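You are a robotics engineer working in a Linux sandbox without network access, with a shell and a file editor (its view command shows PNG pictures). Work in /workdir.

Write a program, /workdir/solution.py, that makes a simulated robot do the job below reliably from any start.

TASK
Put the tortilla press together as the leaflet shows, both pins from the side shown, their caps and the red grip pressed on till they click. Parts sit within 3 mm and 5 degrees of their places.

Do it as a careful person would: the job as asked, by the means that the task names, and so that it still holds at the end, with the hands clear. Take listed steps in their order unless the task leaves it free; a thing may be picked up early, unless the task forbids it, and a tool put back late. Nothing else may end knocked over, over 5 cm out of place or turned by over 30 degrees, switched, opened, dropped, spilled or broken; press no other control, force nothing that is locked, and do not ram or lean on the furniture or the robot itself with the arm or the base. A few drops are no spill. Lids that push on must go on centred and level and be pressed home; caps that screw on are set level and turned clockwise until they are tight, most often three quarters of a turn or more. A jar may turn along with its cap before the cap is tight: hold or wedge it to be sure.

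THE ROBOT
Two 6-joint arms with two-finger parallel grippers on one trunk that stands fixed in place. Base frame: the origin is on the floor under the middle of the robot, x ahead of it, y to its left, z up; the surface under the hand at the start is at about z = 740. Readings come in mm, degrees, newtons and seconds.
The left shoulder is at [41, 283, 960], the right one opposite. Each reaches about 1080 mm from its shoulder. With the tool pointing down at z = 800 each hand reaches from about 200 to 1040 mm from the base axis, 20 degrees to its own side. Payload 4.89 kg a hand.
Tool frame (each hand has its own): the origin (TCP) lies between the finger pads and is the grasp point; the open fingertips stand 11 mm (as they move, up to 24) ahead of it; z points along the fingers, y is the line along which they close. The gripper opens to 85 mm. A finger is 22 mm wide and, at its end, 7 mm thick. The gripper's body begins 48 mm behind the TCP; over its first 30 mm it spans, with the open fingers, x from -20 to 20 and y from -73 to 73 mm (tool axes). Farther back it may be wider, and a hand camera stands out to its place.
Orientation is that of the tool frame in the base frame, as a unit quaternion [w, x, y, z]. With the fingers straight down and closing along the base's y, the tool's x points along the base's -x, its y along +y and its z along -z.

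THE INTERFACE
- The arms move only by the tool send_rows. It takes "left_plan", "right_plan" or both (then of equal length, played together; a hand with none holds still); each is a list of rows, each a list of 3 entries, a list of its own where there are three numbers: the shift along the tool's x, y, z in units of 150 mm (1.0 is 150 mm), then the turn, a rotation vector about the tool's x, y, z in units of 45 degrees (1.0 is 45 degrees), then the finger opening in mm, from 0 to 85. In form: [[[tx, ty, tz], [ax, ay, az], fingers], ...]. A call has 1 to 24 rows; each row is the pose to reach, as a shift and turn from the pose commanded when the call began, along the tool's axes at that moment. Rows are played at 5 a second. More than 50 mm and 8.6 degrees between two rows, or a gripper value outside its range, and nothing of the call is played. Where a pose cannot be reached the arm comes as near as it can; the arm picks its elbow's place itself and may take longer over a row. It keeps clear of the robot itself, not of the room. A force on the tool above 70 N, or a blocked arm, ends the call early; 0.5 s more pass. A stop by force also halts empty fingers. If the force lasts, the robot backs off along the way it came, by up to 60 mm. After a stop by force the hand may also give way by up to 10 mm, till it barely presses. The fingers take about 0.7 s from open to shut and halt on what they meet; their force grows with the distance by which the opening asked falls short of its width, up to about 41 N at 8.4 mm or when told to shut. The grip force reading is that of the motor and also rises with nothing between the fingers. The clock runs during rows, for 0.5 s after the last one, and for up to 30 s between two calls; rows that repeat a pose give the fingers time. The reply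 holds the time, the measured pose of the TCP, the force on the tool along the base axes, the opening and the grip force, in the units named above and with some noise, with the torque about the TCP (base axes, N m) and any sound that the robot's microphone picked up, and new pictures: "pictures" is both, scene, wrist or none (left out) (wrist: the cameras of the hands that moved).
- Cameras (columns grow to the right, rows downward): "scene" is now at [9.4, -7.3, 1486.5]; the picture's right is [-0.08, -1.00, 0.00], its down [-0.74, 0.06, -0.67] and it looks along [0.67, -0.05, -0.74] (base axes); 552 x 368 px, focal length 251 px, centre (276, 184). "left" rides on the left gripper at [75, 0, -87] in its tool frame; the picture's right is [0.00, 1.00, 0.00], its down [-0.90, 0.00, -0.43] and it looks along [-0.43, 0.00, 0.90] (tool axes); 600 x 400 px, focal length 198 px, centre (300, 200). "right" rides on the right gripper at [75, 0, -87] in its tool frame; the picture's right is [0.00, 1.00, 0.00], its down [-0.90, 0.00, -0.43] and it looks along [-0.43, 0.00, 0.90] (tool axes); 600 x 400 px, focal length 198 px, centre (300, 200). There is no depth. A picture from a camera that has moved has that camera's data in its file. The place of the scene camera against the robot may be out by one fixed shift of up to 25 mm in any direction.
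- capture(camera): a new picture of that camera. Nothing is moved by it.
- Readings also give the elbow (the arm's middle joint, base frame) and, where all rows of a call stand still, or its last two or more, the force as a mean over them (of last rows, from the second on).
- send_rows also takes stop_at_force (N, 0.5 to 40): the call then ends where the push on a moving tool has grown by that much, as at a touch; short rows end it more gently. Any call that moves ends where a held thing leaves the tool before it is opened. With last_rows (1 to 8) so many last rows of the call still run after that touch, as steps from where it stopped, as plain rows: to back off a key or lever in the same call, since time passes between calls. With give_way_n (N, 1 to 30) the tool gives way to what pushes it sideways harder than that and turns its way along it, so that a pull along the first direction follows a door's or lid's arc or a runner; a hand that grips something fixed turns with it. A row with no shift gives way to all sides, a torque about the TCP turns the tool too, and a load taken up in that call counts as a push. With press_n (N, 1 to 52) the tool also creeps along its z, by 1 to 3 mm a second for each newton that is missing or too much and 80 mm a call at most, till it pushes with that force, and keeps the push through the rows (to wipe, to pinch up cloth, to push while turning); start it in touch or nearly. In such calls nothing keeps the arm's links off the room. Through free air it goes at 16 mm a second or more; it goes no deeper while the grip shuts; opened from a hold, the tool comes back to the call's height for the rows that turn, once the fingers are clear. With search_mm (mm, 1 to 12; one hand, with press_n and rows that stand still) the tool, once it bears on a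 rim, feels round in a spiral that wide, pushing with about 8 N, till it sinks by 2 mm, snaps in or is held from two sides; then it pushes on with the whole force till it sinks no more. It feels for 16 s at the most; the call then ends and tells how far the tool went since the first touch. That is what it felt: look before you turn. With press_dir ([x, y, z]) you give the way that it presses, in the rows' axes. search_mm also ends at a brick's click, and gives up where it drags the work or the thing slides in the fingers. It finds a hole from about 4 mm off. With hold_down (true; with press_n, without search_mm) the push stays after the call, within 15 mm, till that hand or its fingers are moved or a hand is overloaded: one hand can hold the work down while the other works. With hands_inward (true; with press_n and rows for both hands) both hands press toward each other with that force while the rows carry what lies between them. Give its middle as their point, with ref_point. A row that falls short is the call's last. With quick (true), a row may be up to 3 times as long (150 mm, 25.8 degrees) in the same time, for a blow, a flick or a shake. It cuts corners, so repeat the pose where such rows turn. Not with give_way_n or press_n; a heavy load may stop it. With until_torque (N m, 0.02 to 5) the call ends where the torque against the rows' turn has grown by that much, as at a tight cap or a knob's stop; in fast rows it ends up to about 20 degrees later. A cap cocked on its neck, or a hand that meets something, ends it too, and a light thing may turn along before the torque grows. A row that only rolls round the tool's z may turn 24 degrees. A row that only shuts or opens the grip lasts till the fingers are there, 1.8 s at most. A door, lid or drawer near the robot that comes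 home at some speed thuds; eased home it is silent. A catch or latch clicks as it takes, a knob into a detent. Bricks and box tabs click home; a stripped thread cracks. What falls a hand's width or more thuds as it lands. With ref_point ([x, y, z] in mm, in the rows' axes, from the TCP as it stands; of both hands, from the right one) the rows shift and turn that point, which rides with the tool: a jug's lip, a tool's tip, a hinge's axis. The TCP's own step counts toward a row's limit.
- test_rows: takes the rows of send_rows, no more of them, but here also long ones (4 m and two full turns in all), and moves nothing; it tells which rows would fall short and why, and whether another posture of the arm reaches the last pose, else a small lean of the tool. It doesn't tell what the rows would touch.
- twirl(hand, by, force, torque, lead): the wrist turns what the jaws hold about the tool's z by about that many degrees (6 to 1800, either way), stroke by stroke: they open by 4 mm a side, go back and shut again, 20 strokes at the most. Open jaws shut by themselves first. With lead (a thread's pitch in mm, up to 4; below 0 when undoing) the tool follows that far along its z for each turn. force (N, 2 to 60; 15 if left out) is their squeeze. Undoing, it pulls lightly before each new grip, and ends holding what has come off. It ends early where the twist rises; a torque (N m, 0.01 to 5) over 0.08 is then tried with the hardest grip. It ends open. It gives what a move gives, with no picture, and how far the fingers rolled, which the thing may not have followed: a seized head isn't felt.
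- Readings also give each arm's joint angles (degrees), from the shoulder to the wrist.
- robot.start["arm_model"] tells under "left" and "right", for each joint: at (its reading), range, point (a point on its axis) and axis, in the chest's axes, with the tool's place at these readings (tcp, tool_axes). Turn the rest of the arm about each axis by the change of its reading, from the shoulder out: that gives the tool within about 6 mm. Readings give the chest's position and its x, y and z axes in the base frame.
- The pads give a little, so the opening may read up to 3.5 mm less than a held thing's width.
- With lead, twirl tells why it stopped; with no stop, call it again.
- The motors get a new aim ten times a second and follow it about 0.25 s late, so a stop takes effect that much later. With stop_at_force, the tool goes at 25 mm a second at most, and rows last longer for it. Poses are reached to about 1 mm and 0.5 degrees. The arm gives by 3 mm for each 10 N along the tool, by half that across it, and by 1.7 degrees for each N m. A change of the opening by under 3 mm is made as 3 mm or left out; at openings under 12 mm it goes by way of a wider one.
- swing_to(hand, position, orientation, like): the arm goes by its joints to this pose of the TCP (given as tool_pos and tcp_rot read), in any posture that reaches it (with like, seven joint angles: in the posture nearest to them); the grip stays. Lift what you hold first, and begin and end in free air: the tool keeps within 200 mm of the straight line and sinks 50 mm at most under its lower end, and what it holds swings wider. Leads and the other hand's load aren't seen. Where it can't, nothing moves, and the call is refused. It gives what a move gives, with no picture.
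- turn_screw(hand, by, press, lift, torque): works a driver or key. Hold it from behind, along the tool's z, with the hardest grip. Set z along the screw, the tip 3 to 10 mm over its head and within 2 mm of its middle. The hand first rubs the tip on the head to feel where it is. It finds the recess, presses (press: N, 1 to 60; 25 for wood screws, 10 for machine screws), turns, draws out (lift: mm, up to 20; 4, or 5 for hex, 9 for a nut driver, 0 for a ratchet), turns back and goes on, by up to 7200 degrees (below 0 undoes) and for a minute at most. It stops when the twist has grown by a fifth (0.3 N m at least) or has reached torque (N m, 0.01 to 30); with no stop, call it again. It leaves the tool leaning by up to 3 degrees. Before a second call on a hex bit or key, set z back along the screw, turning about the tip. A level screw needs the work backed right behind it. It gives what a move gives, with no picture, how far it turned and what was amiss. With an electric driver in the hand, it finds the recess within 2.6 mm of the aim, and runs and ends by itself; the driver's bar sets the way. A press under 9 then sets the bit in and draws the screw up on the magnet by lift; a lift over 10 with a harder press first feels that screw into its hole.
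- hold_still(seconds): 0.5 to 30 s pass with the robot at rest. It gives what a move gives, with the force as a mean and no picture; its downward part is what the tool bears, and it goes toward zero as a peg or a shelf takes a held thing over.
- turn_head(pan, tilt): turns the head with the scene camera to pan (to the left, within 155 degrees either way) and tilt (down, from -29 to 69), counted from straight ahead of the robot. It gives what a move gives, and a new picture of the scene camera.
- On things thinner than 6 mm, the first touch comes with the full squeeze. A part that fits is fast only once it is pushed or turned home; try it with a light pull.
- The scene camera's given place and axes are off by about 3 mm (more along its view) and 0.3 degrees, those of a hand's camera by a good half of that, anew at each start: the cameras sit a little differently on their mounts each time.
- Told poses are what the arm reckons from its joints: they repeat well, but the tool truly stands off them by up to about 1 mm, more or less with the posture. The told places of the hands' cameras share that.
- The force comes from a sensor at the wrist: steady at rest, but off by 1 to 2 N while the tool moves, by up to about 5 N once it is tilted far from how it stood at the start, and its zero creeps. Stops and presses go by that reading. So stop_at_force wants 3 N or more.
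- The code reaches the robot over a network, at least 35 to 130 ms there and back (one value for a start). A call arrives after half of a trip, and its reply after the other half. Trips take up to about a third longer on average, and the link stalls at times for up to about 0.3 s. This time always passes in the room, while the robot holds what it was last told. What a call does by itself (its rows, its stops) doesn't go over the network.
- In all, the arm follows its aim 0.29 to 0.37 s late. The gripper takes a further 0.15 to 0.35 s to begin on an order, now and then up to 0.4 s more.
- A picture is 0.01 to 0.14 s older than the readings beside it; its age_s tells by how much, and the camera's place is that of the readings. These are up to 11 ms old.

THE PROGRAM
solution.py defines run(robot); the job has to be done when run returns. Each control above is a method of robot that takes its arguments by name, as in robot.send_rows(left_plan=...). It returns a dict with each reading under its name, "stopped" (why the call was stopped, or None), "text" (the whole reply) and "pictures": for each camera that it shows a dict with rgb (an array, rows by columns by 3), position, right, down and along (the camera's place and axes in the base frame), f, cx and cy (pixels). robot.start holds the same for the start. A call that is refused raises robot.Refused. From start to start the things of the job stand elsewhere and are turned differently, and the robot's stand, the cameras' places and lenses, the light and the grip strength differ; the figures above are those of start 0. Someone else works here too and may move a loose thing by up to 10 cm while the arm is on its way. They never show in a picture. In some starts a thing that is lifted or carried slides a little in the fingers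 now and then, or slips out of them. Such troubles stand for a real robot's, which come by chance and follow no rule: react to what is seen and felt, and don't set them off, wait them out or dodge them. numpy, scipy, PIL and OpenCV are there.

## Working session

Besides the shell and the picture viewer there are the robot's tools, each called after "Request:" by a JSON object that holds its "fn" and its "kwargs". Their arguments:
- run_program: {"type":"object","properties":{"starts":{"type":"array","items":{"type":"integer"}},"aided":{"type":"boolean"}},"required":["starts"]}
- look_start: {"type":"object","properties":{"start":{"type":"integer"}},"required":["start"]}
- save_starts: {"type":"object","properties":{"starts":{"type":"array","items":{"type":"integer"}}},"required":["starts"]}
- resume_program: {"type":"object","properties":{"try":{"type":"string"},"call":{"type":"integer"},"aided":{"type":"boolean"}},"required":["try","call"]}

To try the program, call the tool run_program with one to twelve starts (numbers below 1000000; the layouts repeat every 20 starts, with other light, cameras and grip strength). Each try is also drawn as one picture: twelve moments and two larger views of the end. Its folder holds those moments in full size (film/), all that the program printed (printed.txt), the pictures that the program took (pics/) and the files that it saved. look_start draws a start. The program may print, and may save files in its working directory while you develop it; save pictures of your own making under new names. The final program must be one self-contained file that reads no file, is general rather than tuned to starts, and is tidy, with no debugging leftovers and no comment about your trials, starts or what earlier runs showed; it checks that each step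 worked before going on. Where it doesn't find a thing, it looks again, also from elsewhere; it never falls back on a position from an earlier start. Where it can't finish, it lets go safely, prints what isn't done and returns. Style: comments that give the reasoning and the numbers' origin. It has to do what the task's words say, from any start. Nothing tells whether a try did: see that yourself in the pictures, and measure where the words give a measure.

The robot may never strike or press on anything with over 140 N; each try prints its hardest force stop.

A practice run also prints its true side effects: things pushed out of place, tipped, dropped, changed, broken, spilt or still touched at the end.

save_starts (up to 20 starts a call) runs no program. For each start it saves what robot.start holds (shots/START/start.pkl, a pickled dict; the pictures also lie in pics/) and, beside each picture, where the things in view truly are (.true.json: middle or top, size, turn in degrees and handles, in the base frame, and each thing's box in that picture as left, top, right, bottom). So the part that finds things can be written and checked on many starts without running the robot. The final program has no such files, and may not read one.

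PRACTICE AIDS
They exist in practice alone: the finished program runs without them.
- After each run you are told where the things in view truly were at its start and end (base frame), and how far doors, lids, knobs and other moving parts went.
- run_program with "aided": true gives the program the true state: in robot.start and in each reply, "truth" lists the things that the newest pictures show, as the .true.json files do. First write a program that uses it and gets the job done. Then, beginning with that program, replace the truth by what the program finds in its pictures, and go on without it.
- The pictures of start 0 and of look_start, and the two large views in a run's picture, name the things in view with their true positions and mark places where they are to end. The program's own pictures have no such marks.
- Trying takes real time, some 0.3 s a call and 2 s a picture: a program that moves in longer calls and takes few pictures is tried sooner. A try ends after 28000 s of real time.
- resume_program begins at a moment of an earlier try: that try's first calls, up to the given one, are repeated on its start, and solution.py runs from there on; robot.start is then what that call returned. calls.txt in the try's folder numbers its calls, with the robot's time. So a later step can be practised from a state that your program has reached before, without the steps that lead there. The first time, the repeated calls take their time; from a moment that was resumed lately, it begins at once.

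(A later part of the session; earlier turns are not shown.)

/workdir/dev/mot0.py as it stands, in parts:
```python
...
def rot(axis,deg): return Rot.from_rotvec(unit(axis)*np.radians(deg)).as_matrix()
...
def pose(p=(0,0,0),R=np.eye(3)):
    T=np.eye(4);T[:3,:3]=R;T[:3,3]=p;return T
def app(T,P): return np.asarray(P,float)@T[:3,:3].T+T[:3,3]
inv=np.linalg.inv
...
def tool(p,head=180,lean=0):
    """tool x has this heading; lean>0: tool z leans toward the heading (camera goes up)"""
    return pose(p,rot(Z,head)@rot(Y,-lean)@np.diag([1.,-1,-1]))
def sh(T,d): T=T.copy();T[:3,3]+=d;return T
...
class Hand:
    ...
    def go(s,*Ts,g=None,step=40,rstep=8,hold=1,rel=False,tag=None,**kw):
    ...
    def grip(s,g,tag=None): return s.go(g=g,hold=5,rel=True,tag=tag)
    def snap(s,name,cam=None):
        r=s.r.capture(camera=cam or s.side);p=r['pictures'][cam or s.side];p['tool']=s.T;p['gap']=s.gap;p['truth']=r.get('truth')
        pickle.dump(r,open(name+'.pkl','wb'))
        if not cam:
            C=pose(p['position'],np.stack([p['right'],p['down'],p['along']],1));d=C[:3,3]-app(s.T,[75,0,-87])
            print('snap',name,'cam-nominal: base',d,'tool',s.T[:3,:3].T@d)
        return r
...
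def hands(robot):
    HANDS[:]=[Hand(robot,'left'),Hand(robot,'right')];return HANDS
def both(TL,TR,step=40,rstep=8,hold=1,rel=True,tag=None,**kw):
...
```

View /workdir/tmp/a.png

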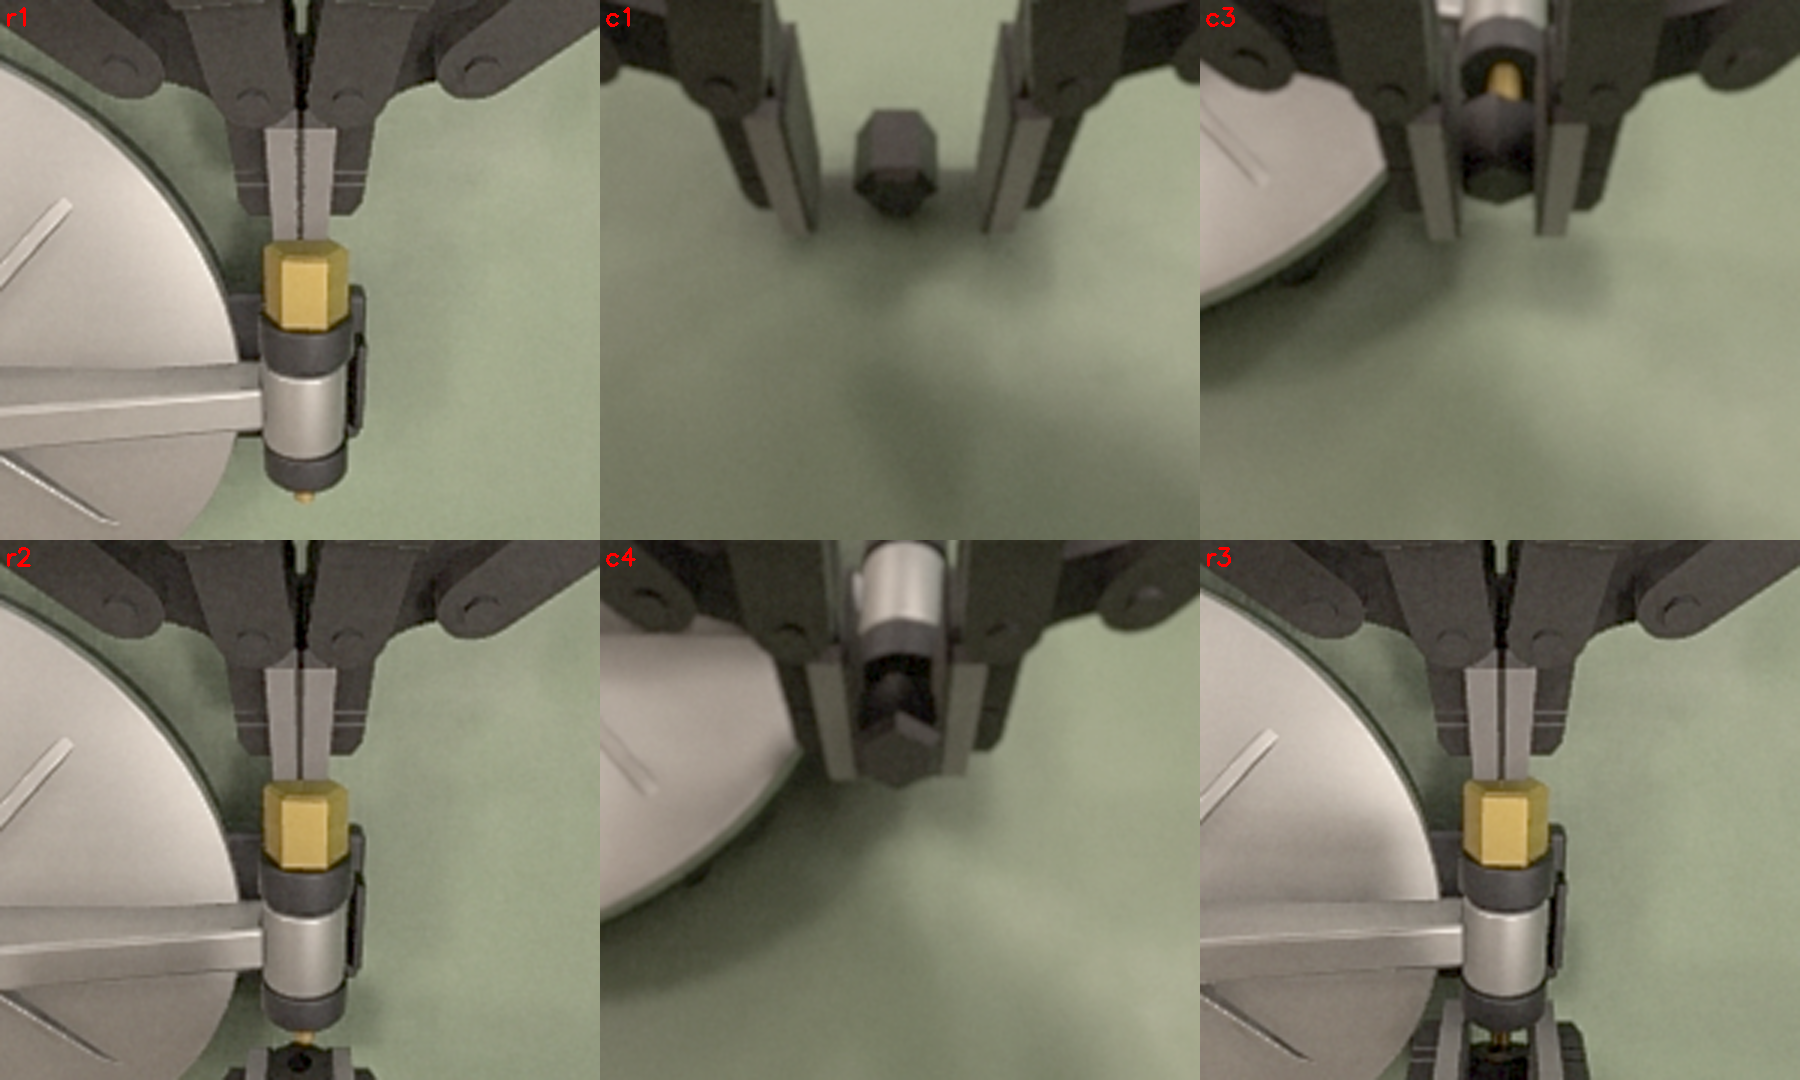

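```bash
cd /workdir; cat dev/mot0.py > solution.py; cat >> solution.py <<'EOF'
def tr(h,name,near):
    r=h.r.capture(camera=h.side)
    ts=[t for t in r['truth'] if t['name']==name]
    t=min(ts,key=lambda t:np.linalg.norm(np.array(t['centre'])-near))
    return t,r
def run(robot):
    L,R=hands(robot)
    k=dict(rel=True)
    c=np.array([548,320,748.]);yaw=114
    for n,roll in enumerate([0,0,8,15,0,8]):
        C=pose(c,rot(Z,yaw));g=pose(R=rot(X,roll))@tool([4,0,0],0,0)@pose([0,0,-17.5 -roll*0.2])
        L.go(sh(C@g,[0,0,40]),g=28,**k)
        L.go(C@g,step=5,tag='at %d'%roll,**k);L.grip(0,'grip');L.go(sh(L.cmd,[0,0,60]),tag='lift',**k)
        for i in range(4):
            t,r=tr(L,'pin cap',L.T[:3,3]);pickle.dump(r,open('k%d_%d.pkl'%(n,i),'wb'))
            print('   inhand',app(inv(L.T),t['centre']),t['yaw'],t['tilt'],L.gap,L.last['clock'])
            if i==3:break
            if i==0: L.go(hold=20,**k)
            else: L.go(sh(L.cmd,[60,-200,0]),L.cmd,**k)
        h=t['centre'][2]-749.5
        L.go(sh(L.cmd,[0,0,-min(h,60)]),step=5,tag='down',**k);L.grip(28);L.go(sh(L.cmd,[0,0,40]),**k)
        t,r=tr(L,'pin cap',c);print(t);c=np.array(t['centre'])
EOF
```

```text
(no output)
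```

Request:
{"fn": "run_program", "kwargs": {"starts": [0], "aided": true}}

```text
start 0: the program ran to its end; ended at 157 s after 90 calls; force stops 0; side effects: none; picture: runs/009_start0/film.png
truly, at the start (base frame, mm): press base middle [723.0, -45.0, 774.0], turned -83.0 degrees; press plate middle [723.0, 215.0, 753.0], turned 17.0 degrees; press lever middle [581.0, -316.0, 762.0], turned -19.0 degrees; hinge pin middle [788.0, -256.0, 755.0], turned -99.0 degrees; hinge pin middle [838.0, -263.0, 755.0], turned -99.0 degrees; lever grip middle [785.0, -377.0, 752.0], turned 147.0 degrees; pin cap middle [548.0, 320.0, 748.0], turned 114.0 degrees; pin cap middle [773.0, 411.0, 748.0], turned 65.0 degrees; narrow drying board middle [578.0, -323.0, 747.0], turned -109.0 degrees; pin rest middle [813.0, -259.0, 746.0], turned -99.0 degrees; instruction leaflet middle [961.0, 312.0, 873.0], turned -95.0 degrees
truly, at the end (base frame, mm): press base middle [723.0, -45.0, 774.0], turned -83.0 degrees; press plate middle [723.0, 215.0, 753.0], turned 17.0 degrees; press lever middle [581.0, -316.0, 762.0], turned -19.0 degrees; hinge pin middle [788.0, -256.0, 755.0], turned -99.0 degrees; hinge pin middle [838.0, -263.0, 755.0], turned -99.0 degrees; lever grip middle [785.0, -377.0, 752.0], turned 147.0 degrees; pin cap middle [548.0, 320.0, 748.0], turned -156.0 degrees; narrow drying board middle [578.0, -323.0, 747.0], turned -109.0 degrees; pin rest middle [813.0, -259.0, 746.0], turned -99.0 degrees; instruction leaflet middle [961.0, 312.0, 873.0], turned -95.0 degrees
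552.4 327.  768.7] err [0.18 0.19 0.9 ] [ 0.05 -0.06 -0.12] F [-0.1 -0.2  3.4] M [-0.01  0.09  0.  ] gap 16.8 41.1 None []
lift left p [551.9 326.7 828. ] err [-0.32 -0.11  0.2 ] [ 0.05 -0.06 -0.12] F [ 0.4 -0.1  0.6] M [0.   0.04 0.  ] gap 16.4 40.8 None []
   inhand [-4.92  0.25 21.68] -157.0 90 16.4 86.8
   inhand [-4.9   0.13 21.7 ] -157.0 90 16.4 91.8
   inhand [-4.31  0.22 21.47] -157.0 90 16.4 95.2
   inhand [-4.92 -0.33 21.72] -157.0 90 16.4 98.6
down left p [552.6 326.8 770.4] err [ 0.38 -0.01  0.1 ] [-0.05  0.   -0.13] F [ 0.4 -0.7  1.1] M [0.09 0.03 0.  ] gap 16.4 41.1 None []
{'name': 'pin cap', 'centre': [551.0, 321.0, 748.0], 'size': [16.0, 18.0, 17.0], 'yaw': 115.0, 'tilt': 90, 'foot_top_z': [740.0, 756.0]}
at 0 left p [549.8 324.8 765.4] err [ 0.43  0.15 -0.1 ] [-0.06 -0.1  -0.08] F [-0.2 -0.5  0.5] M [ 0.05 -0.01  0.01] gap 28.5 0.1 None []
grip left p [549.8 324.8 765.6] err [0.43 0.15 0.1 ] [-0.06 -0.1  -0.08] F [ 0.6 -0.1  0.7] M [0.   0.1  0.01] gap 18.3 41.0 None []
lift left p [549.2 324.7 825.7] err [-0.17  0.05  0.2 ] [-0.06 -0.1  -0.08] F [-0.2 -0.5 -0.4] M [ 0.04 -0.01 -0.02] gap 18.3 40.3 None []
   inhand [-4.08  0.11 17.71] 16.0 90 18.3 112.8
   inhand [-4.17  0.08 17.71] -165.0 90 18.3 117.8
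   inhand [-4.18  0.08 16.01] -155.0 90 17.6 121.2
   inhand [-3.84  0.56 16.91] -155.0 90 17.6 124.6
down left p [549.6 324.8 766.2] err [0.23 0.15 0.2 ] [-0.06 -0.1  -0.08] F [0.  0.2 0.5] M [-0.02  0.03  0.03] gap 17.6 41.1 None []
{'name': 'pin cap', 'centre': [547.0, 320.0, 748.0], 'size': [16.0, 18.0, 17.0], 'yaw': -156.0, 'tilt': 90, 'foot_top_z': [736.0, 760.0]}
at 8 left p [548.1 324.4 767. ] err [ 0.3  -0.34  0.09] [-0.21 -0.01 -0.05] F [ 0.4 -0.5  0.1] M [0.07 0.06 0.01] gap 27.7 0.0 None []
grip left p [548.2 324.5 767. ] err [ 0.4  -0.24  0.09] [-0.21 -0.01 -0.05] F [ 0.  -0.4  0. ] M [0.06 0.01 0.02] gap 17.9 40.7 None []
lift left p [547.7 324.8 827.5] err [-0.1   0.06  0.59] [-0.21 -0.01 -0.05] F [ 0.6 -0.1  0.3] M [-0.01  0.08  0.  ] gap 17.9 40.7 None []
   inhand [-4.1   0.07 19.67] -156.0 90 17.9 138.8
   inhand [-4.14  0.15 19.56] -156.0 90 17.9 143.8
   inhand [-4.04 -0.05 19.19] -156.0 90 17.9 147.2
   inhand [-4.29  0.28 19.25] -156.0 90 17.9 150.6
down left p [547.9 324.8 769. ] err [0.1  0.06 0.59] [-0.11 -0.07 -0.05] F [ 0.5 -0.2  0.8] M [0.01 0.05 0.01] gap 17.9 40.5 None []
{'name': 'pin cap', 'centre': [548.0, 320.0, 748.0], 'size': [16.0, 18.0, 17.0], 'yaw': -156.0, 'tilt': 90, 'foot_top_z': [736.0, 760.0]}
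```

```bash
cd /workdir; cat runs/009_start0/printed.txt | sed 's/ None \[\]//; s/left p \[[^]]*\]//; s/right p \[[^]]*\]//; s/M \[[^]]*\]//g' | tr -s ' ' | cut -c1-150 | head -34
```

```text
at 0 err [0.23 0.15 0.3 ] [ 0.19 -0.12 -0.24] F [-0.1 0.2 0.3] gap 28.1 0.1
grip err [0.23 0.15 0.4 ] [ 0.19 -0.12 -0.24] F [0. 0.3 0.6] gap 18.3 40.9
lift err [-0.07 -0.15 0.2 ] [ 0.19 -0.12 -0.24] F [-0.2 -0.2 0. ] gap 18.3 41.0
 inhand [-3.85 0.17 17.71] 21.0 90 18.3 8.9
 inhand [-3.85 0.17 17.51] 21.0 90 18.3 13.9
 inhand [-3.92 -0.13 17.7 ] -129.0 90 18.3 17.3
 inhand [-4.35 0.11 17.5 ] -127.0 90 18.3 20.7
down err [ 0.33 -0.05 0. ] [-0.06 -0.1 -0.08] F [-0.1 -0.3 0.3] gap 18.3 41.1
{'name': 'pin cap', 'centre': [549.0, 320.0, 748.0], 'size': [16.0, 18.0, 17.0], 'yaw': 114.0, 'tilt': 90, 'foot_top_z': [740.0, 756.0]}
at 0 err [ 0.33 -0.05 -0.2 ] [-0.06 -0.1 -0.08] F [-0.4 0.6 0.8] gap 28.1 0.1
grip err [ 0.33 -0.05 -0.2 ] [-0.06 -0.1 -0.08] F [0.1 0.5 1.2] gap 18.3 41.4
lift err [-0.17 0.15 0.4 ] [-0.06 -0.1 -0.08] F [0. 0.3 0.2] gap 18.3 41.3
 inhand [-4.17 0.07 17.91] -138.0 90 18.3 35.0
 inhand [-4.27 0.03 17.71] -151.0 90 18.3 40.0
 inhand [-3.92 -0.13 17.7 ] -119.0 90 18.3 43.4
 inhand [-4.18 -0.03 17.5 ] -113.0 90 18.3 46.7
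down err [-0.07 0.05 -0.1 ] [-0.06 -0.1 -0.08] F [-0.3 -0.1 0.6] gap 18.3 40.8
{'name': 'pin cap', 'centre': [549.0, 320.0, 748.0], 'size': [16.0, 18.0, 17.0], 'yaw': 114.0, 'tilt': 90, 'foot_top_z': [740.0, 756.0]}
at 8 err [ 0.4 0.46 -0.11] [-0.21 -0.01 -0.05] F [-0.2 0.3 0.5] gap 28.1 0.0
grip err [ 0.2 -0.34 -0.21] [-0.21 -0.01 -0.05] F [ 0.1 -0.3 0.7] gap 17.9 40.5
lift err [-0.3 0.66 0.69] [-0.21 -0.01 -0.05] F [0.3 0. 0.4] gap 17.9 40.6
 inhand [-3.81 0.29 18.73] -157.0 90 17.9 61.0
 inhand [-3.72 0.31 18.53] -157.0 90 17.9 66.0
 inhand [-3.49 -0.35 19.43] -156.0 90 17.9 69.4
 inhand [-3.91 0.28 18.94] -156.0 90 17.9 72.8
down err [0.1 0.06 0.19] [-0.21 -0.01 -0.05] F [ 0.2 -0.4 1.1] gap 17.9 40.3
{'name': 'pin cap', 'centre': [549.0, 321.0, 748.0], 'size': [16.0, 18.0, 17.0], 'yaw': 114.0, 'tilt': 90, 'foot_top_z': [740.0, 756.0]}
at 15 err [0.58 0.19 0.2 ] [-0.05 0. -0.13] F [ 0.9 -0.1 0.8] gap 28.1 0.1
grip err [0.18 0.19 0.9 ] [ 0.05 -0.06 -0.12] F [-0.1 -0.2 3.4] gap 16.8 41.1
lift err [-0.32 -0.11 0.2 ] [ 0.05 -0.06 -0.12] F [ 0.4 -0.1 0.6] gap 16.4 40.8
 inhand [-4.92 0.25 21.68] -157.0 90 16.4 86.8
 inhand [-4.9 0.13 21.7 ] -157.0 90 16.4 91.8
 inhand [-4.31 0.22 21.47] -157.0 90 16.4 95.2
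 inhand [-4.92 -0.33 21.72] -157.0 90 16.4 98.6
```

```bash
cd /workdir; cat dev/mot0.py > solution.py; cat >> solution.py <<'EOF'
def tr(h,name,near):
    r=h.r.capture(camera=h.side)
    ts=[t for t in r['truth'] if t['name']==name]
    return min(ts,key=lambda t:np.linalg.norm(np.array(t['centre'])-near))
def run(robot):
    L,R=hands(robot)
    k=dict(rel=True)
    B=pose([722.3,-45.1,740],rot(Z,-82.58));ex=B[:3,0];ey=B[:3,1]
    R.cmd=sh(R.cmd,-ex*2.4)
    R.go(sh(R.cmd,ex*2.5),g=0,hold=2,**k)
    R.grip(26,'open');R.go(sh(R.cmd,[0,0,50]),**k)
    back=lambda x,y,z,l=50:B@tool([x,y,z],180,l)@pose([-11,0,-24])
    def cap(y,z,C,n):
        R.go(back(60,y,z+40),g=0,**k);R.go(back(50,y,z),step=10,**k)
        R.go(back(38.5,y,z),step=2,tag='back',**k)
        g=tool([4,0,0],0,0)@pose([0,0,-17.5])
        L.go(sh(C@g,[-60,0,150]),g=30,**k);L.go(sh(C@g,[0,0,30]),**k)
        L.go(C@g,step=5,**k);L.grip(0,'grip');L.go(sh(L.cmd,[0,0,80]),**k)
        G=B@pose([-33-8.5-25,y,z],rot(Z,180))@g
        L.go(sh(G,[-0,20,50]),**k);L.go(G,step=10,tag='pre',**k);L.snap(n+'0');R.snap(n+'1')
        t=tr(L,'pin cap',L.T[:3,3]);e=app(inv(B),t['centre'])-[-66.5,y,z];print(t,e)
        e[np.abs(e)<.8]=0
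        L.go(sh(G,ex*22-B[:3,:3]@e),step=3,**k)
        for i in range(40):
            f=-L.F@ex
            r=both(sh(L.cmd,ex*1),sh(R.cmd,-ex*(1 if f>4 else 0)),step=1,hold=2,tag='push%d %.1f'%(i,(R.T[:3,3]-L.T[:3,3])@ex))
            if 'click' in r['text'] or r['stopped'] or f>38:break
        L.snap(n+'2');R.snap(n+'3')
        d=-L.F@ex*.33
        both(sh(L.cmd,-ex*d),sh(R.cmd,ex*d),step=2,hold=2,tag='relax')
        L.grip(26);R.go(sh(R.cmd,ex*10),sh(R.cmd,ex*30+[0,0,60]),**k);L.go(sh(L.cmd,[0,0,60]),**k);L.snap(n+'4');R.snap(n+'5')
        print(tr(L,'pin cap',L.T[:3,3]))
    cap(-99,33,pose([548,320,748],rot(Z,114)),'c')
EOF
```

```text
(no output)
```

Request:
{"fn": "resume_program", "kwargs": {"try": "007_start0", "call": 57, "aided": true}}

```text
start 0: the program ran to its end; ended at 180 s after 54 calls; force stops 0; side effects: none; picture: runs/010_start0/film.png
truly, at the start (base frame, mm): press base middle [723.0, -45.0, 774.0], turned -83.0 degrees; press plate middle [723.0, 215.0, 753.0], turned 17.0 degrees; press lever middle [581.0, -316.0, 762.0], turned -19.0 degrees; hinge pin middle [788.0, -256.0, 755.0], turned -99.0 degrees; hinge pin middle [838.0, -263.0, 755.0], turned -99.0 degrees; lever grip middle [785.0, -377.0, 752.0], turned 147.0 degrees; pin cap middle [548.0, 320.0, 748.0], turned 114.0 degrees; pin cap middle [773.0, 411.0, 748.0], turned 65.0 degrees; narrow drying board middle [578.0, -323.0, 747.0], turned -109.0 degrees; pin rest middle [813.0, -259.0, 746.0], turned -99.0 degrees; instruction leaflet middle [961.0, 312.0, 873.0], turned -95.0 degrees
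truly, at the end (base frame, mm): press base middle [723.0, -45.0, 774.0], turned -83.0 degrees; press plate middle [709.0, -46.0, 776.0], turned -83.0 degrees; press lever middle [581.0, -316.0, 762.0], turned -19.0 degrees; hinge pin middle [624.0, -61.0, 773.0], turned -172.0 degrees; hinge pin middle [838.0, -263.0, 755.0], turned -96.0 degrees; lever grip middle [785.0, -377.0, 752.0], turned 147.0 degrees; pin cap middle [620.0, -27.0, 773.0], turned -172.0 degrees; narrow drying board middle [578.0, -323.0, 747.0], turned -109.0 degrees; pin rest middle [813.0, -259.0, 746.0], turned -99.0 degrees
785.7] err [-0.88  7.62 -0.8 ] F [-7.4 21.6  4.4] M [ 0.29  0.12 -0.03] gap 16.0 | right p [ 633.3 -121.6  781.2] err [ 1.69 -6.24  1.2 ] F [  1.8 -16.4   4.1] M [-0.49 -0.12  0.05] gap 0.0 | None []
push21 99.5 left p [619.7 -23.  785.7] err [-1.01  8.61 -0.8 ] F [-7.9 24.3  4.5] M [ 0.35  0.12 -0.02] gap 16.0 | right p [ 633.4 -121.5  781.4] err [ 1.92 -7.14  1.4 ] F [  2.  -19.4   4. ] M [-0.56 -0.08  0.1 ] gap 0.0 | None []
push22 99.4 left p [619.7 -23.1 785.7] err [-1.14  9.5  -0.8 ] F [-8.4 27.2  5.2] M [ 0.4   0.07 -0.02] gap 16.0 | right p [ 633.5 -121.5  781.2] err [ 2.14 -8.13  1.2 ] F [  1.6 -22.    4.5] M [-0.54 -0.08  0.11] gap 0.0 | None []
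push23 99.4 left p [619.7 -23.1 785.7] err [-1.27 10.49 -0.8 ] F [-8.3 30.2  5.2] M [ 0.4   0.1  -0.02] gap 16.0 | right p [ 633.5 -121.4  781.3] err [ 2.27 -9.02  1.3 ] F [  1.1 -25.    2.7] M [-0.57 -0.08  0.14] gap 0.0 | None []
push24 99.3 left p [619.6 -23.2 785.8] err [-1.49 11.38 -0.7 ] F [-8.4 33.2  5. ] M [ 0.45  0.13 -0.03] gap 16.0 | right p [ 633.6 -121.4  781.1] err [  2.5  -10.01   1.1 ] F [  0.1 -27.9   4.5] M [-0.58 -0.09  0.15] gap 0.0 | None []
push25 99.2 left p [619.7 -23.3 785.8] err [-1.52 12.27 -0.7 ] F [-11.3  36.7   6.7] M [ 0.49  0.22 -0.05] gap 16.0 | right p [ 633.5 -121.3  781.1] err [  2.53 -10.9    1.1 ] F [  1.9 -30.7   3.9] M [-0.57 -0.12  0.07] gap 0.0 | None []
push26 99.0 left p [619.4 -23.7 786. ] err [-1.95 12.87 -0.5 ] F [-12.7  38.6   7.5] M [ 0.56  0.2  -0.08] gap 16.0 | right p [ 633.6 -120.9  781. ] err [  2.76 -11.49   1.  ] F [  1.8 -32.3   4. ] M [-0.56 -0.14  0.08] gap 0.0 | None ['heard: snap']
push27 98.2 left p [619.4 -24.1 785.7] err [-2.08 13.46 -0.8 ] F [-11.8  41.6   6.6] M [ 0.54  0.21 -0.07] gap 16.0 | right p [ 633.6 -120.9  781.1] err [  2.89 -12.49   1.1 ] F [  1.3 -34.2   4. ] M [-0.56 -0.15  0.08] gap 0.0 | None []
snap c2 cam-nominal: base [-0.62 -0.15 -0.63] tool [-0.08 -0.63  0.63]
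snap c3 cam-nominal: base [ 0.73 -1.14  1.68] tool [ 0.48  0.57 -2.02]
relax left p [619.2 -23.6 785.3] err [-0.46 -0.04 -1.2 ] F [-2.7  0.7 -1.8] M [ 0.16  0.1  -0.07] gap 16.0 | right p [ 633.2 -122.4  778.8] err [ 0.67  0.01 -1.2 ] F [0.7 0.9 3.1] M [-0.38 -0.01  0.13] gap 0.0 | None []
snap c4 cam-nominal: base [-0.34 -0.04 -0.91] tool [ 0.01 -0.34  0.92]
snap c5 cam-nominal: base [ 1.19 -1.28  1.7 ] tool [ 0.39  1.01 -2.18]
{'name': 'pin cap', 'centre': [620.0, -27.0, 773.0], 'size': [16.0, 18.0, 17.0], 'yaw': -172.0, 'tilt': 89, 'foot_top_z': [761.0, 785.0]}
```

```bash
cd /workdir; grep -v '^snap' runs/010_start0/printed.txt | sed 's/ None \[\]//; s/left p \[[^]]*\]//; s/right p \[[^]]*\]//; s/M \[[^]]*\]//g' | tr -s ' ' | cut -c1-190 | head -30
```

```text
open err [ 0.89 -0. 0.1 ] [-0.18 0.31 0.08] F [-0.4 -0.6 -0.2] gap 26.9 0.0
back err [0.31 0.01 0.1 ] [ 0.2 0.23 -0.01] F [-0.5 0.7 2.4] gap 0.0 32.9
grip err [ 0.23 0.35 -0.6 ] [ 0.06 0.1 -0.08] F [-0.2 0.2 1.1] gap 18.3 41.0
pre err [-0.12 0.78 -0.6 ] [-0.08 -0.09 0.13] F [-0.2 -0.1 -0.1] gap 16.0 41.5
{'name': 'pin cap', 'centre': [616.0, 8.0, 777.0], 'size': [16.0, 18.0, 17.0], 'yaw': -178.0, 'tilt': 93, 'foot_top_z': [765.0, 789.0]} [0.12 0.45 4. ]
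push0 112.5 err [0.11 0.18 0. ] F [-0.5 0.3 -0.6] gap 16.0 | err [ 0.51 0.21 -0.1 ] F [0.3 2. 3.4] gap 0.0 |
push1 111.5 err [-0.02 0.17 -0.1 ] F [-0.2 0.6 -0.2] gap 16.0 | err [ 0.61 0.21 -0.1 ] F [0.4 1.6 3.3] gap 0.0 |
push2 110.5 err [-0.35 0.27 0.1 ] F [0. 0.3 0.2] gap 16.0 | err [ 0.51 0.11 -0.1 ] F [0.4 2.2 3.6] gap 0.0 |
push3 109.7 err [ 0.22 0.46 -0.2 ] F [-0.3 -0.1 0. ] gap 16.0 | err [ 0.61 0.11 -0.1 ] F [0.5 1.8 3.5] gap 0.0 |
push4 108.9 err [ 0.19 0.35 -0.3 ] F [-0.2 0. 0. ] gap 16.0 | err [ 0.51 0.11 -0.1 ] F [-0.1 1.7 3.3] gap 0.0 |
push5 107.7 err [-0.04 0.24 -0.4 ] F [ 0.3 0.5 -0.2] gap 16.0 | err [ 0.51 0.11 -0.1 ] F [0.5 1.8 3.6] gap 0.0 |
push6 106.7 err [-0.27 0.13 -0.4 ] F [ 0.1 0.4 -0.2] gap 16.0 | err [ 0.51 0.21 -0.1 ] F [0.4 2. 3.6] gap 0.0 |
push7 105.5 err [-0.5 0.12 -0.3 ] F [0.1 0.5 0.2] gap 16.0 | err [ 0.61 0.21 -0.1 ] F [0.3 2.2 3.4] gap 0.0 |
push8 104.5 err [ 0.07 0.32 -0.4 ] F [-0.6 -0.2 0.3] gap 16.0 | err [ 0.51 0.21 -0.1 ] F [0.2 2. 3.5] gap 0.0 |
push9 103.6 err [-0.06 0.21 -0.2 ] F [-0.2 -0.1 0.5] gap 16.0 | err [ 0.51 0.11 -0.1 ] F [0.3 2.1 3.2] gap 0.0 |
push10 102.6 err [-0.39 0.3 -0.3 ] F [ 0.3 -0.6 0.6] gap 16.0 | err [ 0.61 0.21 -0.1 ] F [0.5 1.8 3.2] gap 0.0 |
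push11 101.7 err [-0.72 0.09 -0.3 ] F [0.2 0.3 0.9] gap 16.0 | err [ 0.61 0.01 -0.1 ] F [0.4 1.3 3.5] gap 0.0 |
push12 100.7 err [ 0.06 0.58 -0.5 ] F [-1.2 2. 0.8] gap 16.0 | err [ 0.61 -0.39 0.1 ] F [ 0.7 -0.2 3.3] gap 0.0 |
push13 100.5 err [-0.17 1.37 -0.6 ] F [-0.4 2.7 0.5] gap 16.0 | err [ 0.71 -0.49 0.1 ] F [ 1. -0.5 3.3] gap 0.0 |
push14 100.4 err [-0.2 2.07 -0.8 ] F [-2.1 5.3 1.7] gap 16.0 | err [ 0.91 -0.89 0.1 ] F [ 0.1 -2.7 3.3] gap 0.0 |
push15 100.5 err [-0.33 2.96 -0.8 ] F [-2.9 9.5 2.2] gap 16.0 | err [ 1.44 -1.69 0.6 ] F [ 0.3 -4.8 3.7] gap 0.0 |
push16 100.3 err [-0.46 3.85 -0.8 ] F [-3.6 12.1 3.2] gap 16.0 | err [ 1.37 -2.58 0.4 ] F [ 0.7 -7.5 3.8] gap 0.0 |
push17 100.1 err [-0.49 4.84 -0.8 ] F [-4.1 15. 3.1] gap 16.0 | err [ 1.5 -3.57 0.5 ] F [ 1. -7.3 3.9] gap 0.0 |
push18 100.1 err [-0.72 5.73 -0.8 ] F [-4.5 17.5 3.4] gap 16.0 | err [ 1.73 -4.36 0.5 ] F [ 1.2 -10.8 4.1] gap 0.0 |
push19 99.8 err [-0.85 6.72 -0.8 ] F [-4.3 18.1 3.3] gap 16.0 | err [ 1.86 -5.35 0.6 ] F [ 0.1 -13.5 4.3] gap 0.0 |
push20 99.8 err [-0.88 7.62 -0.8 ] F [-7.4 21.6 4.4] gap 16.0 | err [ 1.69 -6.24 1.2 ] F [ 1.8 -16.4 4.1] gap 0.0 |
push21 99.5 err [-1.01 8.61 -0.8 ] F [-7.9 24.3 4.5] gap 16.0 | err [ 1.92 -7.14 1.4 ] F [ 2. -19.4 4. ] gap 0.0 |
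push22 99.4 err [-1.14 9.5 -0.8 ] F [-8.4 27.2 5.2] gap 16.0 | err [ 2.14 -8.13 1.2 ] F [ 1.6 -22. 4.5] gap 0.0 |
push23 99.4 err [-1.27 10.49 -0.8 ] F [-8.3 30.2 5.2] gap 16.0 | err [ 2.27 -9.02 1.3 ] F [ 1.1 -25. 2.7] gap 0.0 |
push24 99.3 err [-1.49 11.38 -0.7 ] F [-8.4 33.2 5. ] gap 16.0 | err [ 2.5 -10.01 1.1 ] F [ 0.1 -27.9 4.5] gap 0.0 |
```

```bash
cd /workdir; ls; ls dev runs tmp; cat dev/mot0.py; cat dev/geo0.py
```

```text
dev
lib0.py
pics
runs
shots
solution.py
start0
tmp
dev:
P0.pkl
P1.pkl
fit2.py
fitdims.py
geo0.py
mot0.py

runs:
002_start7
003_start0
004_start0
005_start0
006_start0
007_start0
008_start0
009_start0
010_start0

tmp:
a.png
b.png
camv.py
leaf.py
m0.png
m1.png
mont.py
import numpy as np, pickle
from scipy.spatial.transform import Rotation as Rot
np.set_printoptions(precision=2,suppress=True,linewidth=160)
def unit(v): v=np.asarray(v,float); return v/np.linalg.norm(v,axis=-1,keepdims=True)
def rot(axis,deg): return Rot.from_rotvec(unit(axis)*np.radians(deg)).as_matrix()
X,Y,Z=np.eye(3)
def pose(p=(0,0,0),R=np.eye(3)):
    T=np.eye(4);T[:3,:3]=R;T[:3,3]=p;return T
def app(T,P): return np.asarray(P,float)@T[:3,:3].T+T[:3,3]
inv=np.linalg.inv
def rv(R): return np.degrees(Rot.from_matrix(R[:3,:3]).as_rotvec())
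def tool(p,head=180,lean=0):
    """tool x has this heading; lean>0: tool z leans toward the heading (camera goes up)"""
    return pose(p,rot(Z,head)@rot(Y,-lean)@np.diag([1.,-1,-1]))
def sh(T,d): T=T.copy();T[:3,3]+=d;return T
LOG=[]
class Hand:
    def __init__(s,robot,side):
        s.r=robot;s.side=side;s.read(robot.start);s.g=85;s.cmd=s.T
    def read(s,r):
        q=r[s.side+'_tcp_rot'];s.T=pose(r[s.side+'_tool_pos'],Rot.from_quat(q[1:]+q[:1]).as_matrix())
        s.F=np.array(r[s.side+'_ft_force']);s.M=np.array(r[s.side+'_torque']);s.gap=r[s.side+'_finger_gap'];s.gf=r[s.side+'_grip_force'];s.j=r[s.side+'_joint angles']
    def path(s,Ts,step,rstep,T0):
        out=[];A=T0
        for B in Ts:
            w=rv(A[:3,:3].T@B[:3,:3]);d=B[:3,3]-A[:3,3]
            n=max(1,int(np.ceil(max(np.linalg.norm(d)/step,np.linalg.norm(w)/rstep))))
            out+=[pose(A[:3,3]+d*k/n,A[:3,:3]@Rot.from_rotvec(np.radians(w)*k/n).as_matrix()) for k in range(1,n+1)];A=B
        return out
    def rows(s,T0,Ts):
        return [[list((inv(T0)@T)[:3,3]/150),list(rv(inv(T0)@T)/45),float(s.g)] for T in Ts]
    def go(s,*Ts,g=None,step=40,rstep=8,hold=1,rel=False,tag=None,**kw):
        if g is not None:s.g=g
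        T0=s.cmd if rel else s.T
        P=s.path(Ts or [T0],step,rstep,T0);P+=[P[-1]]*hold
        while P:
            ch,P=P[:24],P[24:]
            r=s.r.send_rows(**{s.side+'_plan':s.rows(T0,ch)},**kw);T0=s.cmd=ch[-1]
            for h in HANDS:h.read(r)
            if r['stopped']: s.cmd=s.T;break
        e=inv(s.cmd)@s.T
        extra=[l for l in r['text'].split('\n') if not l.startswith(('left_','right_','chest','head pan','clock')) and 'joints allow' not in l]
        if tag or r['stopped'] or extra: print(tag,s.side,'p',s.T[:3,3],'err',s.T[:3,3]-s.cmd[:3,3],rv(e),'F',s.F,'M',s.M,'gap',s.gap,s.gf,r['stopped'],extra)
        s.last=r
        return r
    def grip(s,g,tag=None): return s.go(g=g,hold=5,rel=True,tag=tag)
    def snap(s,name,cam=None):
        r=s.r.capture(camera=cam or s.side);p=r['pictures'][cam or s.side];p['tool']=s.T;p['gap']=s.gap;p['truth']=r.get('truth')
        pickle.dump(r,open(name+'.pkl','wb'))
        if not cam:
            C=pose(p['position'],np.stack([p['right'],p['down'],p['along']],1));d=C[:3,3]-app(s.T,[75,0,-87])
            print('snap',name,'cam-nominal: base',d,'tool',s.T[:3,:3].T@d)
        return r
HANDS=[]
def hands(robot):
    HANDS[:]=[Hand(robot,'left'),Hand(robot,'right')];return HANDS
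def both(TL,TR,step=40,rstep=8,hold=1,rel=True,tag=None,**kw):
    L,R=HANDS;T0=[h.cmd if rel else h.T for h in HANDS]
    P=[h.path([T],step,rstep,t0) for h,T,t0 in zip(HANDS,(TL,TR),T0)];n=max(map(len,P))+hold
    P=[p+[p[-1]]*(n-len(p)) for p in P]
    r=L.r.send_rows(left_plan=L.rows(T0[0],P[0]),right_plan=R.rows(T0[1],P[1]),**kw)
    for h,p in zip(HANDS,P): h.read(r);h.cmd=h.T if r['stopped'] else p[-1]
    extra=[l for l in r['text'].split('\n') if not l.startswith(('left_','right_','chest','head pan','clock')) and 'joints allow' not in l]
    print(tag,*[f'{h.side} p {h.T[:3,3]} err {h.T[:3,3]-h.cmd[:3,3]} F {h.F} M {h.M} gap {h.gap} |' for h in HANDS],r['stopped'],extra)
    return r
import numpy as np, cv2, pickle
from scipy.spatial.transform import Rotation as Rot
def unit(v): v=np.asarray(v,float); return v/np.linalg.norm(v,axis=-1,keepdims=True)
def rot(axis,deg): return Rot.from_rotvec(unit(axis)*np.radians(deg)).as_matrix()
X,Y,Z=np.eye(3)
def pose(p=(0,0,0),R=np.eye(3)):
    T=np.eye(4);T[:3,:3]=R;T[:3,3]=p;return T
def app(T,P): return np.asarray(P,float)@T[:3,:3].T+T[:3,3]
inv=np.linalg.inv
def dpose(d): return pose(d[:3],Rot.from_rotvec(np.radians(d[3:6])).as_matrix())
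class Model:
    def __init__(s,counts=None,step=1.5):
        s.P=[];s.T=[];s.solids=[];s.limbs=[];s.counts=[];s.fixed=counts;s.step=step
    def n(s,L):
        k=s.fixed[len(s.counts)] if s.fixed else max(1,int(L/s.step)); s.counts.append(k); return k
    def line(s,a,b):
        a,b=np.array(a,float),np.array(b,float);L=np.linalg.norm(b-a);k=s.n(max(L-2,0))
        t=(1+(np.arange(k)+.5)/k*(L-2))/L
        s.P.append(a+t[:,None]*(b-a));s.T.append(np.tile((b-a)/L,(k,1)))
    def ring(s,c,ax,r,a0=0,a1=360):
        u,v=np.eye(3)[(ax+1)%3],np.eye(3)[(ax+2)%3];k=s.n(np.radians(a1-a0)*r)
        a=np.radians(a0+(a1-a0)*(np.arange(k)+.5)/k)[:,None]
        s.P.append(np.array(c)+r*(np.cos(a)*u+np.sin(a)*v));s.T.append(-np.sin(a)*u+np.cos(a)*v)
    def prism(s,ol,ax,lo,hi,edges=True):
        w,u,v=[np.eye(3)[(ax+i)%3] for i in range(3)]
        pts=np.array([a*u+b*v for a,b in ol]);m=pts.mean(0);N=[w,-w];D=[hi,-lo]
        for a,b in zip(pts,np.roll(pts,-1,0)):
            n=unit(np.cross(b-a,w));n*=np.sign(n@(a-m));N.append(n);D.append(n@a)
            if edges:
                s.line(a+lo*w,b+lo*w);s.line(a+hi*w,b+hi*w);s.line(a+lo*w,a+hi*w)
        s.solids.append((np.array(N),np.array(D)))
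    def box(s,x0,x1,y0,y1,z0,z1,edges=True): s.prism([(x0,y0),(x1,y0),(x1,y1),(x0,y1)],2,z0,z1,edges)
    def cyl(s,c,ax,r,lo,hi,a0=0,a1=360):
        w,u,v=[np.eye(3)[(ax+i)%3] for i in range(3)];k=16 if r<30 else 48
        a=np.arange(k)*2*np.pi/k
        s.prism(np.c_[c[0]+r*np.cos(a),c[1]+r*np.sin(a)],ax,lo,hi,False)
        o=c[0]*u+c[1]*v
        s.ring(o+lo*w,ax,r,a0,a1);s.ring(o+hi*w,ax,r,a0,a1)
        k=s.n(max(hi-lo-2,0));s.limbs.append((o+(lo+1+(np.arange(k)+.5)/k*(hi-lo-2))[:,None]*w,w,r))
    def edges(s,eye):
        P=list(s.P);T=list(s.T)
        for C,w,r in s.limbs:
            d=eye-C[0];d=d-w*(d@w);L=np.linalg.norm(d);d=d/L;e=np.cross(w,d);c=min(r/L,1)
            for sg in(1,-1): P.append(C+r*(c*d+sg*np.sqrt(1-c*c)*e));T.append(np.tile(w,(len(C),1)))
        return np.vstack(P),np.vstack(T)
    def hidden(s,eye,P,sh=0.15):
        out=np.zeros(len(P),bool);d=P-eye
        for N,D in s.solids:
            den=d@N.T;num=D-sh-N@eye
            with np.errstate(divide='ignore',invalid='ignore'): t=num/den
            t0=np.where(den<0,t,0).max(1);t1=np.where(den>=0,t,1).min(1)
            out|=np.maximum(t0,0)<np.minimum(t1,1)
        return out
GAM=2.2
class View:
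    def __init__(s,p):
        s.rgb=p['rgb'];s.T=pose(p['position'],Rot.from_matrix(np.stack([p['right'],p['down'],p['along']],1)).as_matrix())
        s.f=p['f'];s.c=np.array([p['cx']-.5,p['cy']-.5]);s.img=((s.rgb/255.)**GAM).astype('f4')
def proj(Pc,f,c,k1=0):
    x=Pc[:,:2]/Pc[:,2:]; x=x*(1+k1*(x**2).sum(1,keepdims=True)); return c+f*x
def grip_mask(uv):
    # fingers at full opening
    a=np.abs(uv[:,0]-299.5);v=uv[:,1]
    return (v>225)&((a>60)|(v>325))&(a<95+(v-225)*2.0)
def search(img,uv,nrm,rng,sig):
    s=np.arange(-rng-1,rng+1.01,.5);tg=np.c_[-nrm[:,1],nrm[:,0]];pr=0
    for o in(-1,0,1):
        q=(uv+o*tg)[:,None]+s[None,:,None]*nrm[:,None]
        pr=pr+cv2.remap(img,q[...,0].astype('f4'),q[...,1].astype('f4'),cv2.INTER_CUBIC,borderMode=cv2.BORDER_REPLICATE)/3
    g=np.linalg.norm(pr[:,3:]-pr[:,:-3],axis=2)/1.5; s=(s[3:]+s[:-3])/2
    pk=(g[:,1:-1]>=g[:,:-2])&(g[:,1:-1]>g[:,2:])
    sc=np.where(pk,g[:,1:-1]*np.exp(-.5*(s[1:-1]/sig)**2),0);k=sc.argmax(1)+1;i=np.arange(len(k))
    a,b,c=g[i,k-1],g[i,k],g[i,k+1]
    off=s[k]+.25*(a-c)/np.minimum(a-2*b+c,-1e-6)
    mid=np.maximum((pr[i,k]+pr[i,k+3]).mean(1)/2,1e-3)
    return np.clip(off,-rng,rng),np.where(sc.max(1)>0,b*255/GAM*mid**(1/GAM-1),0)
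def load(f): return View(list(pickle.load(open(f,'rb'))['pictures'].values())[0])
```

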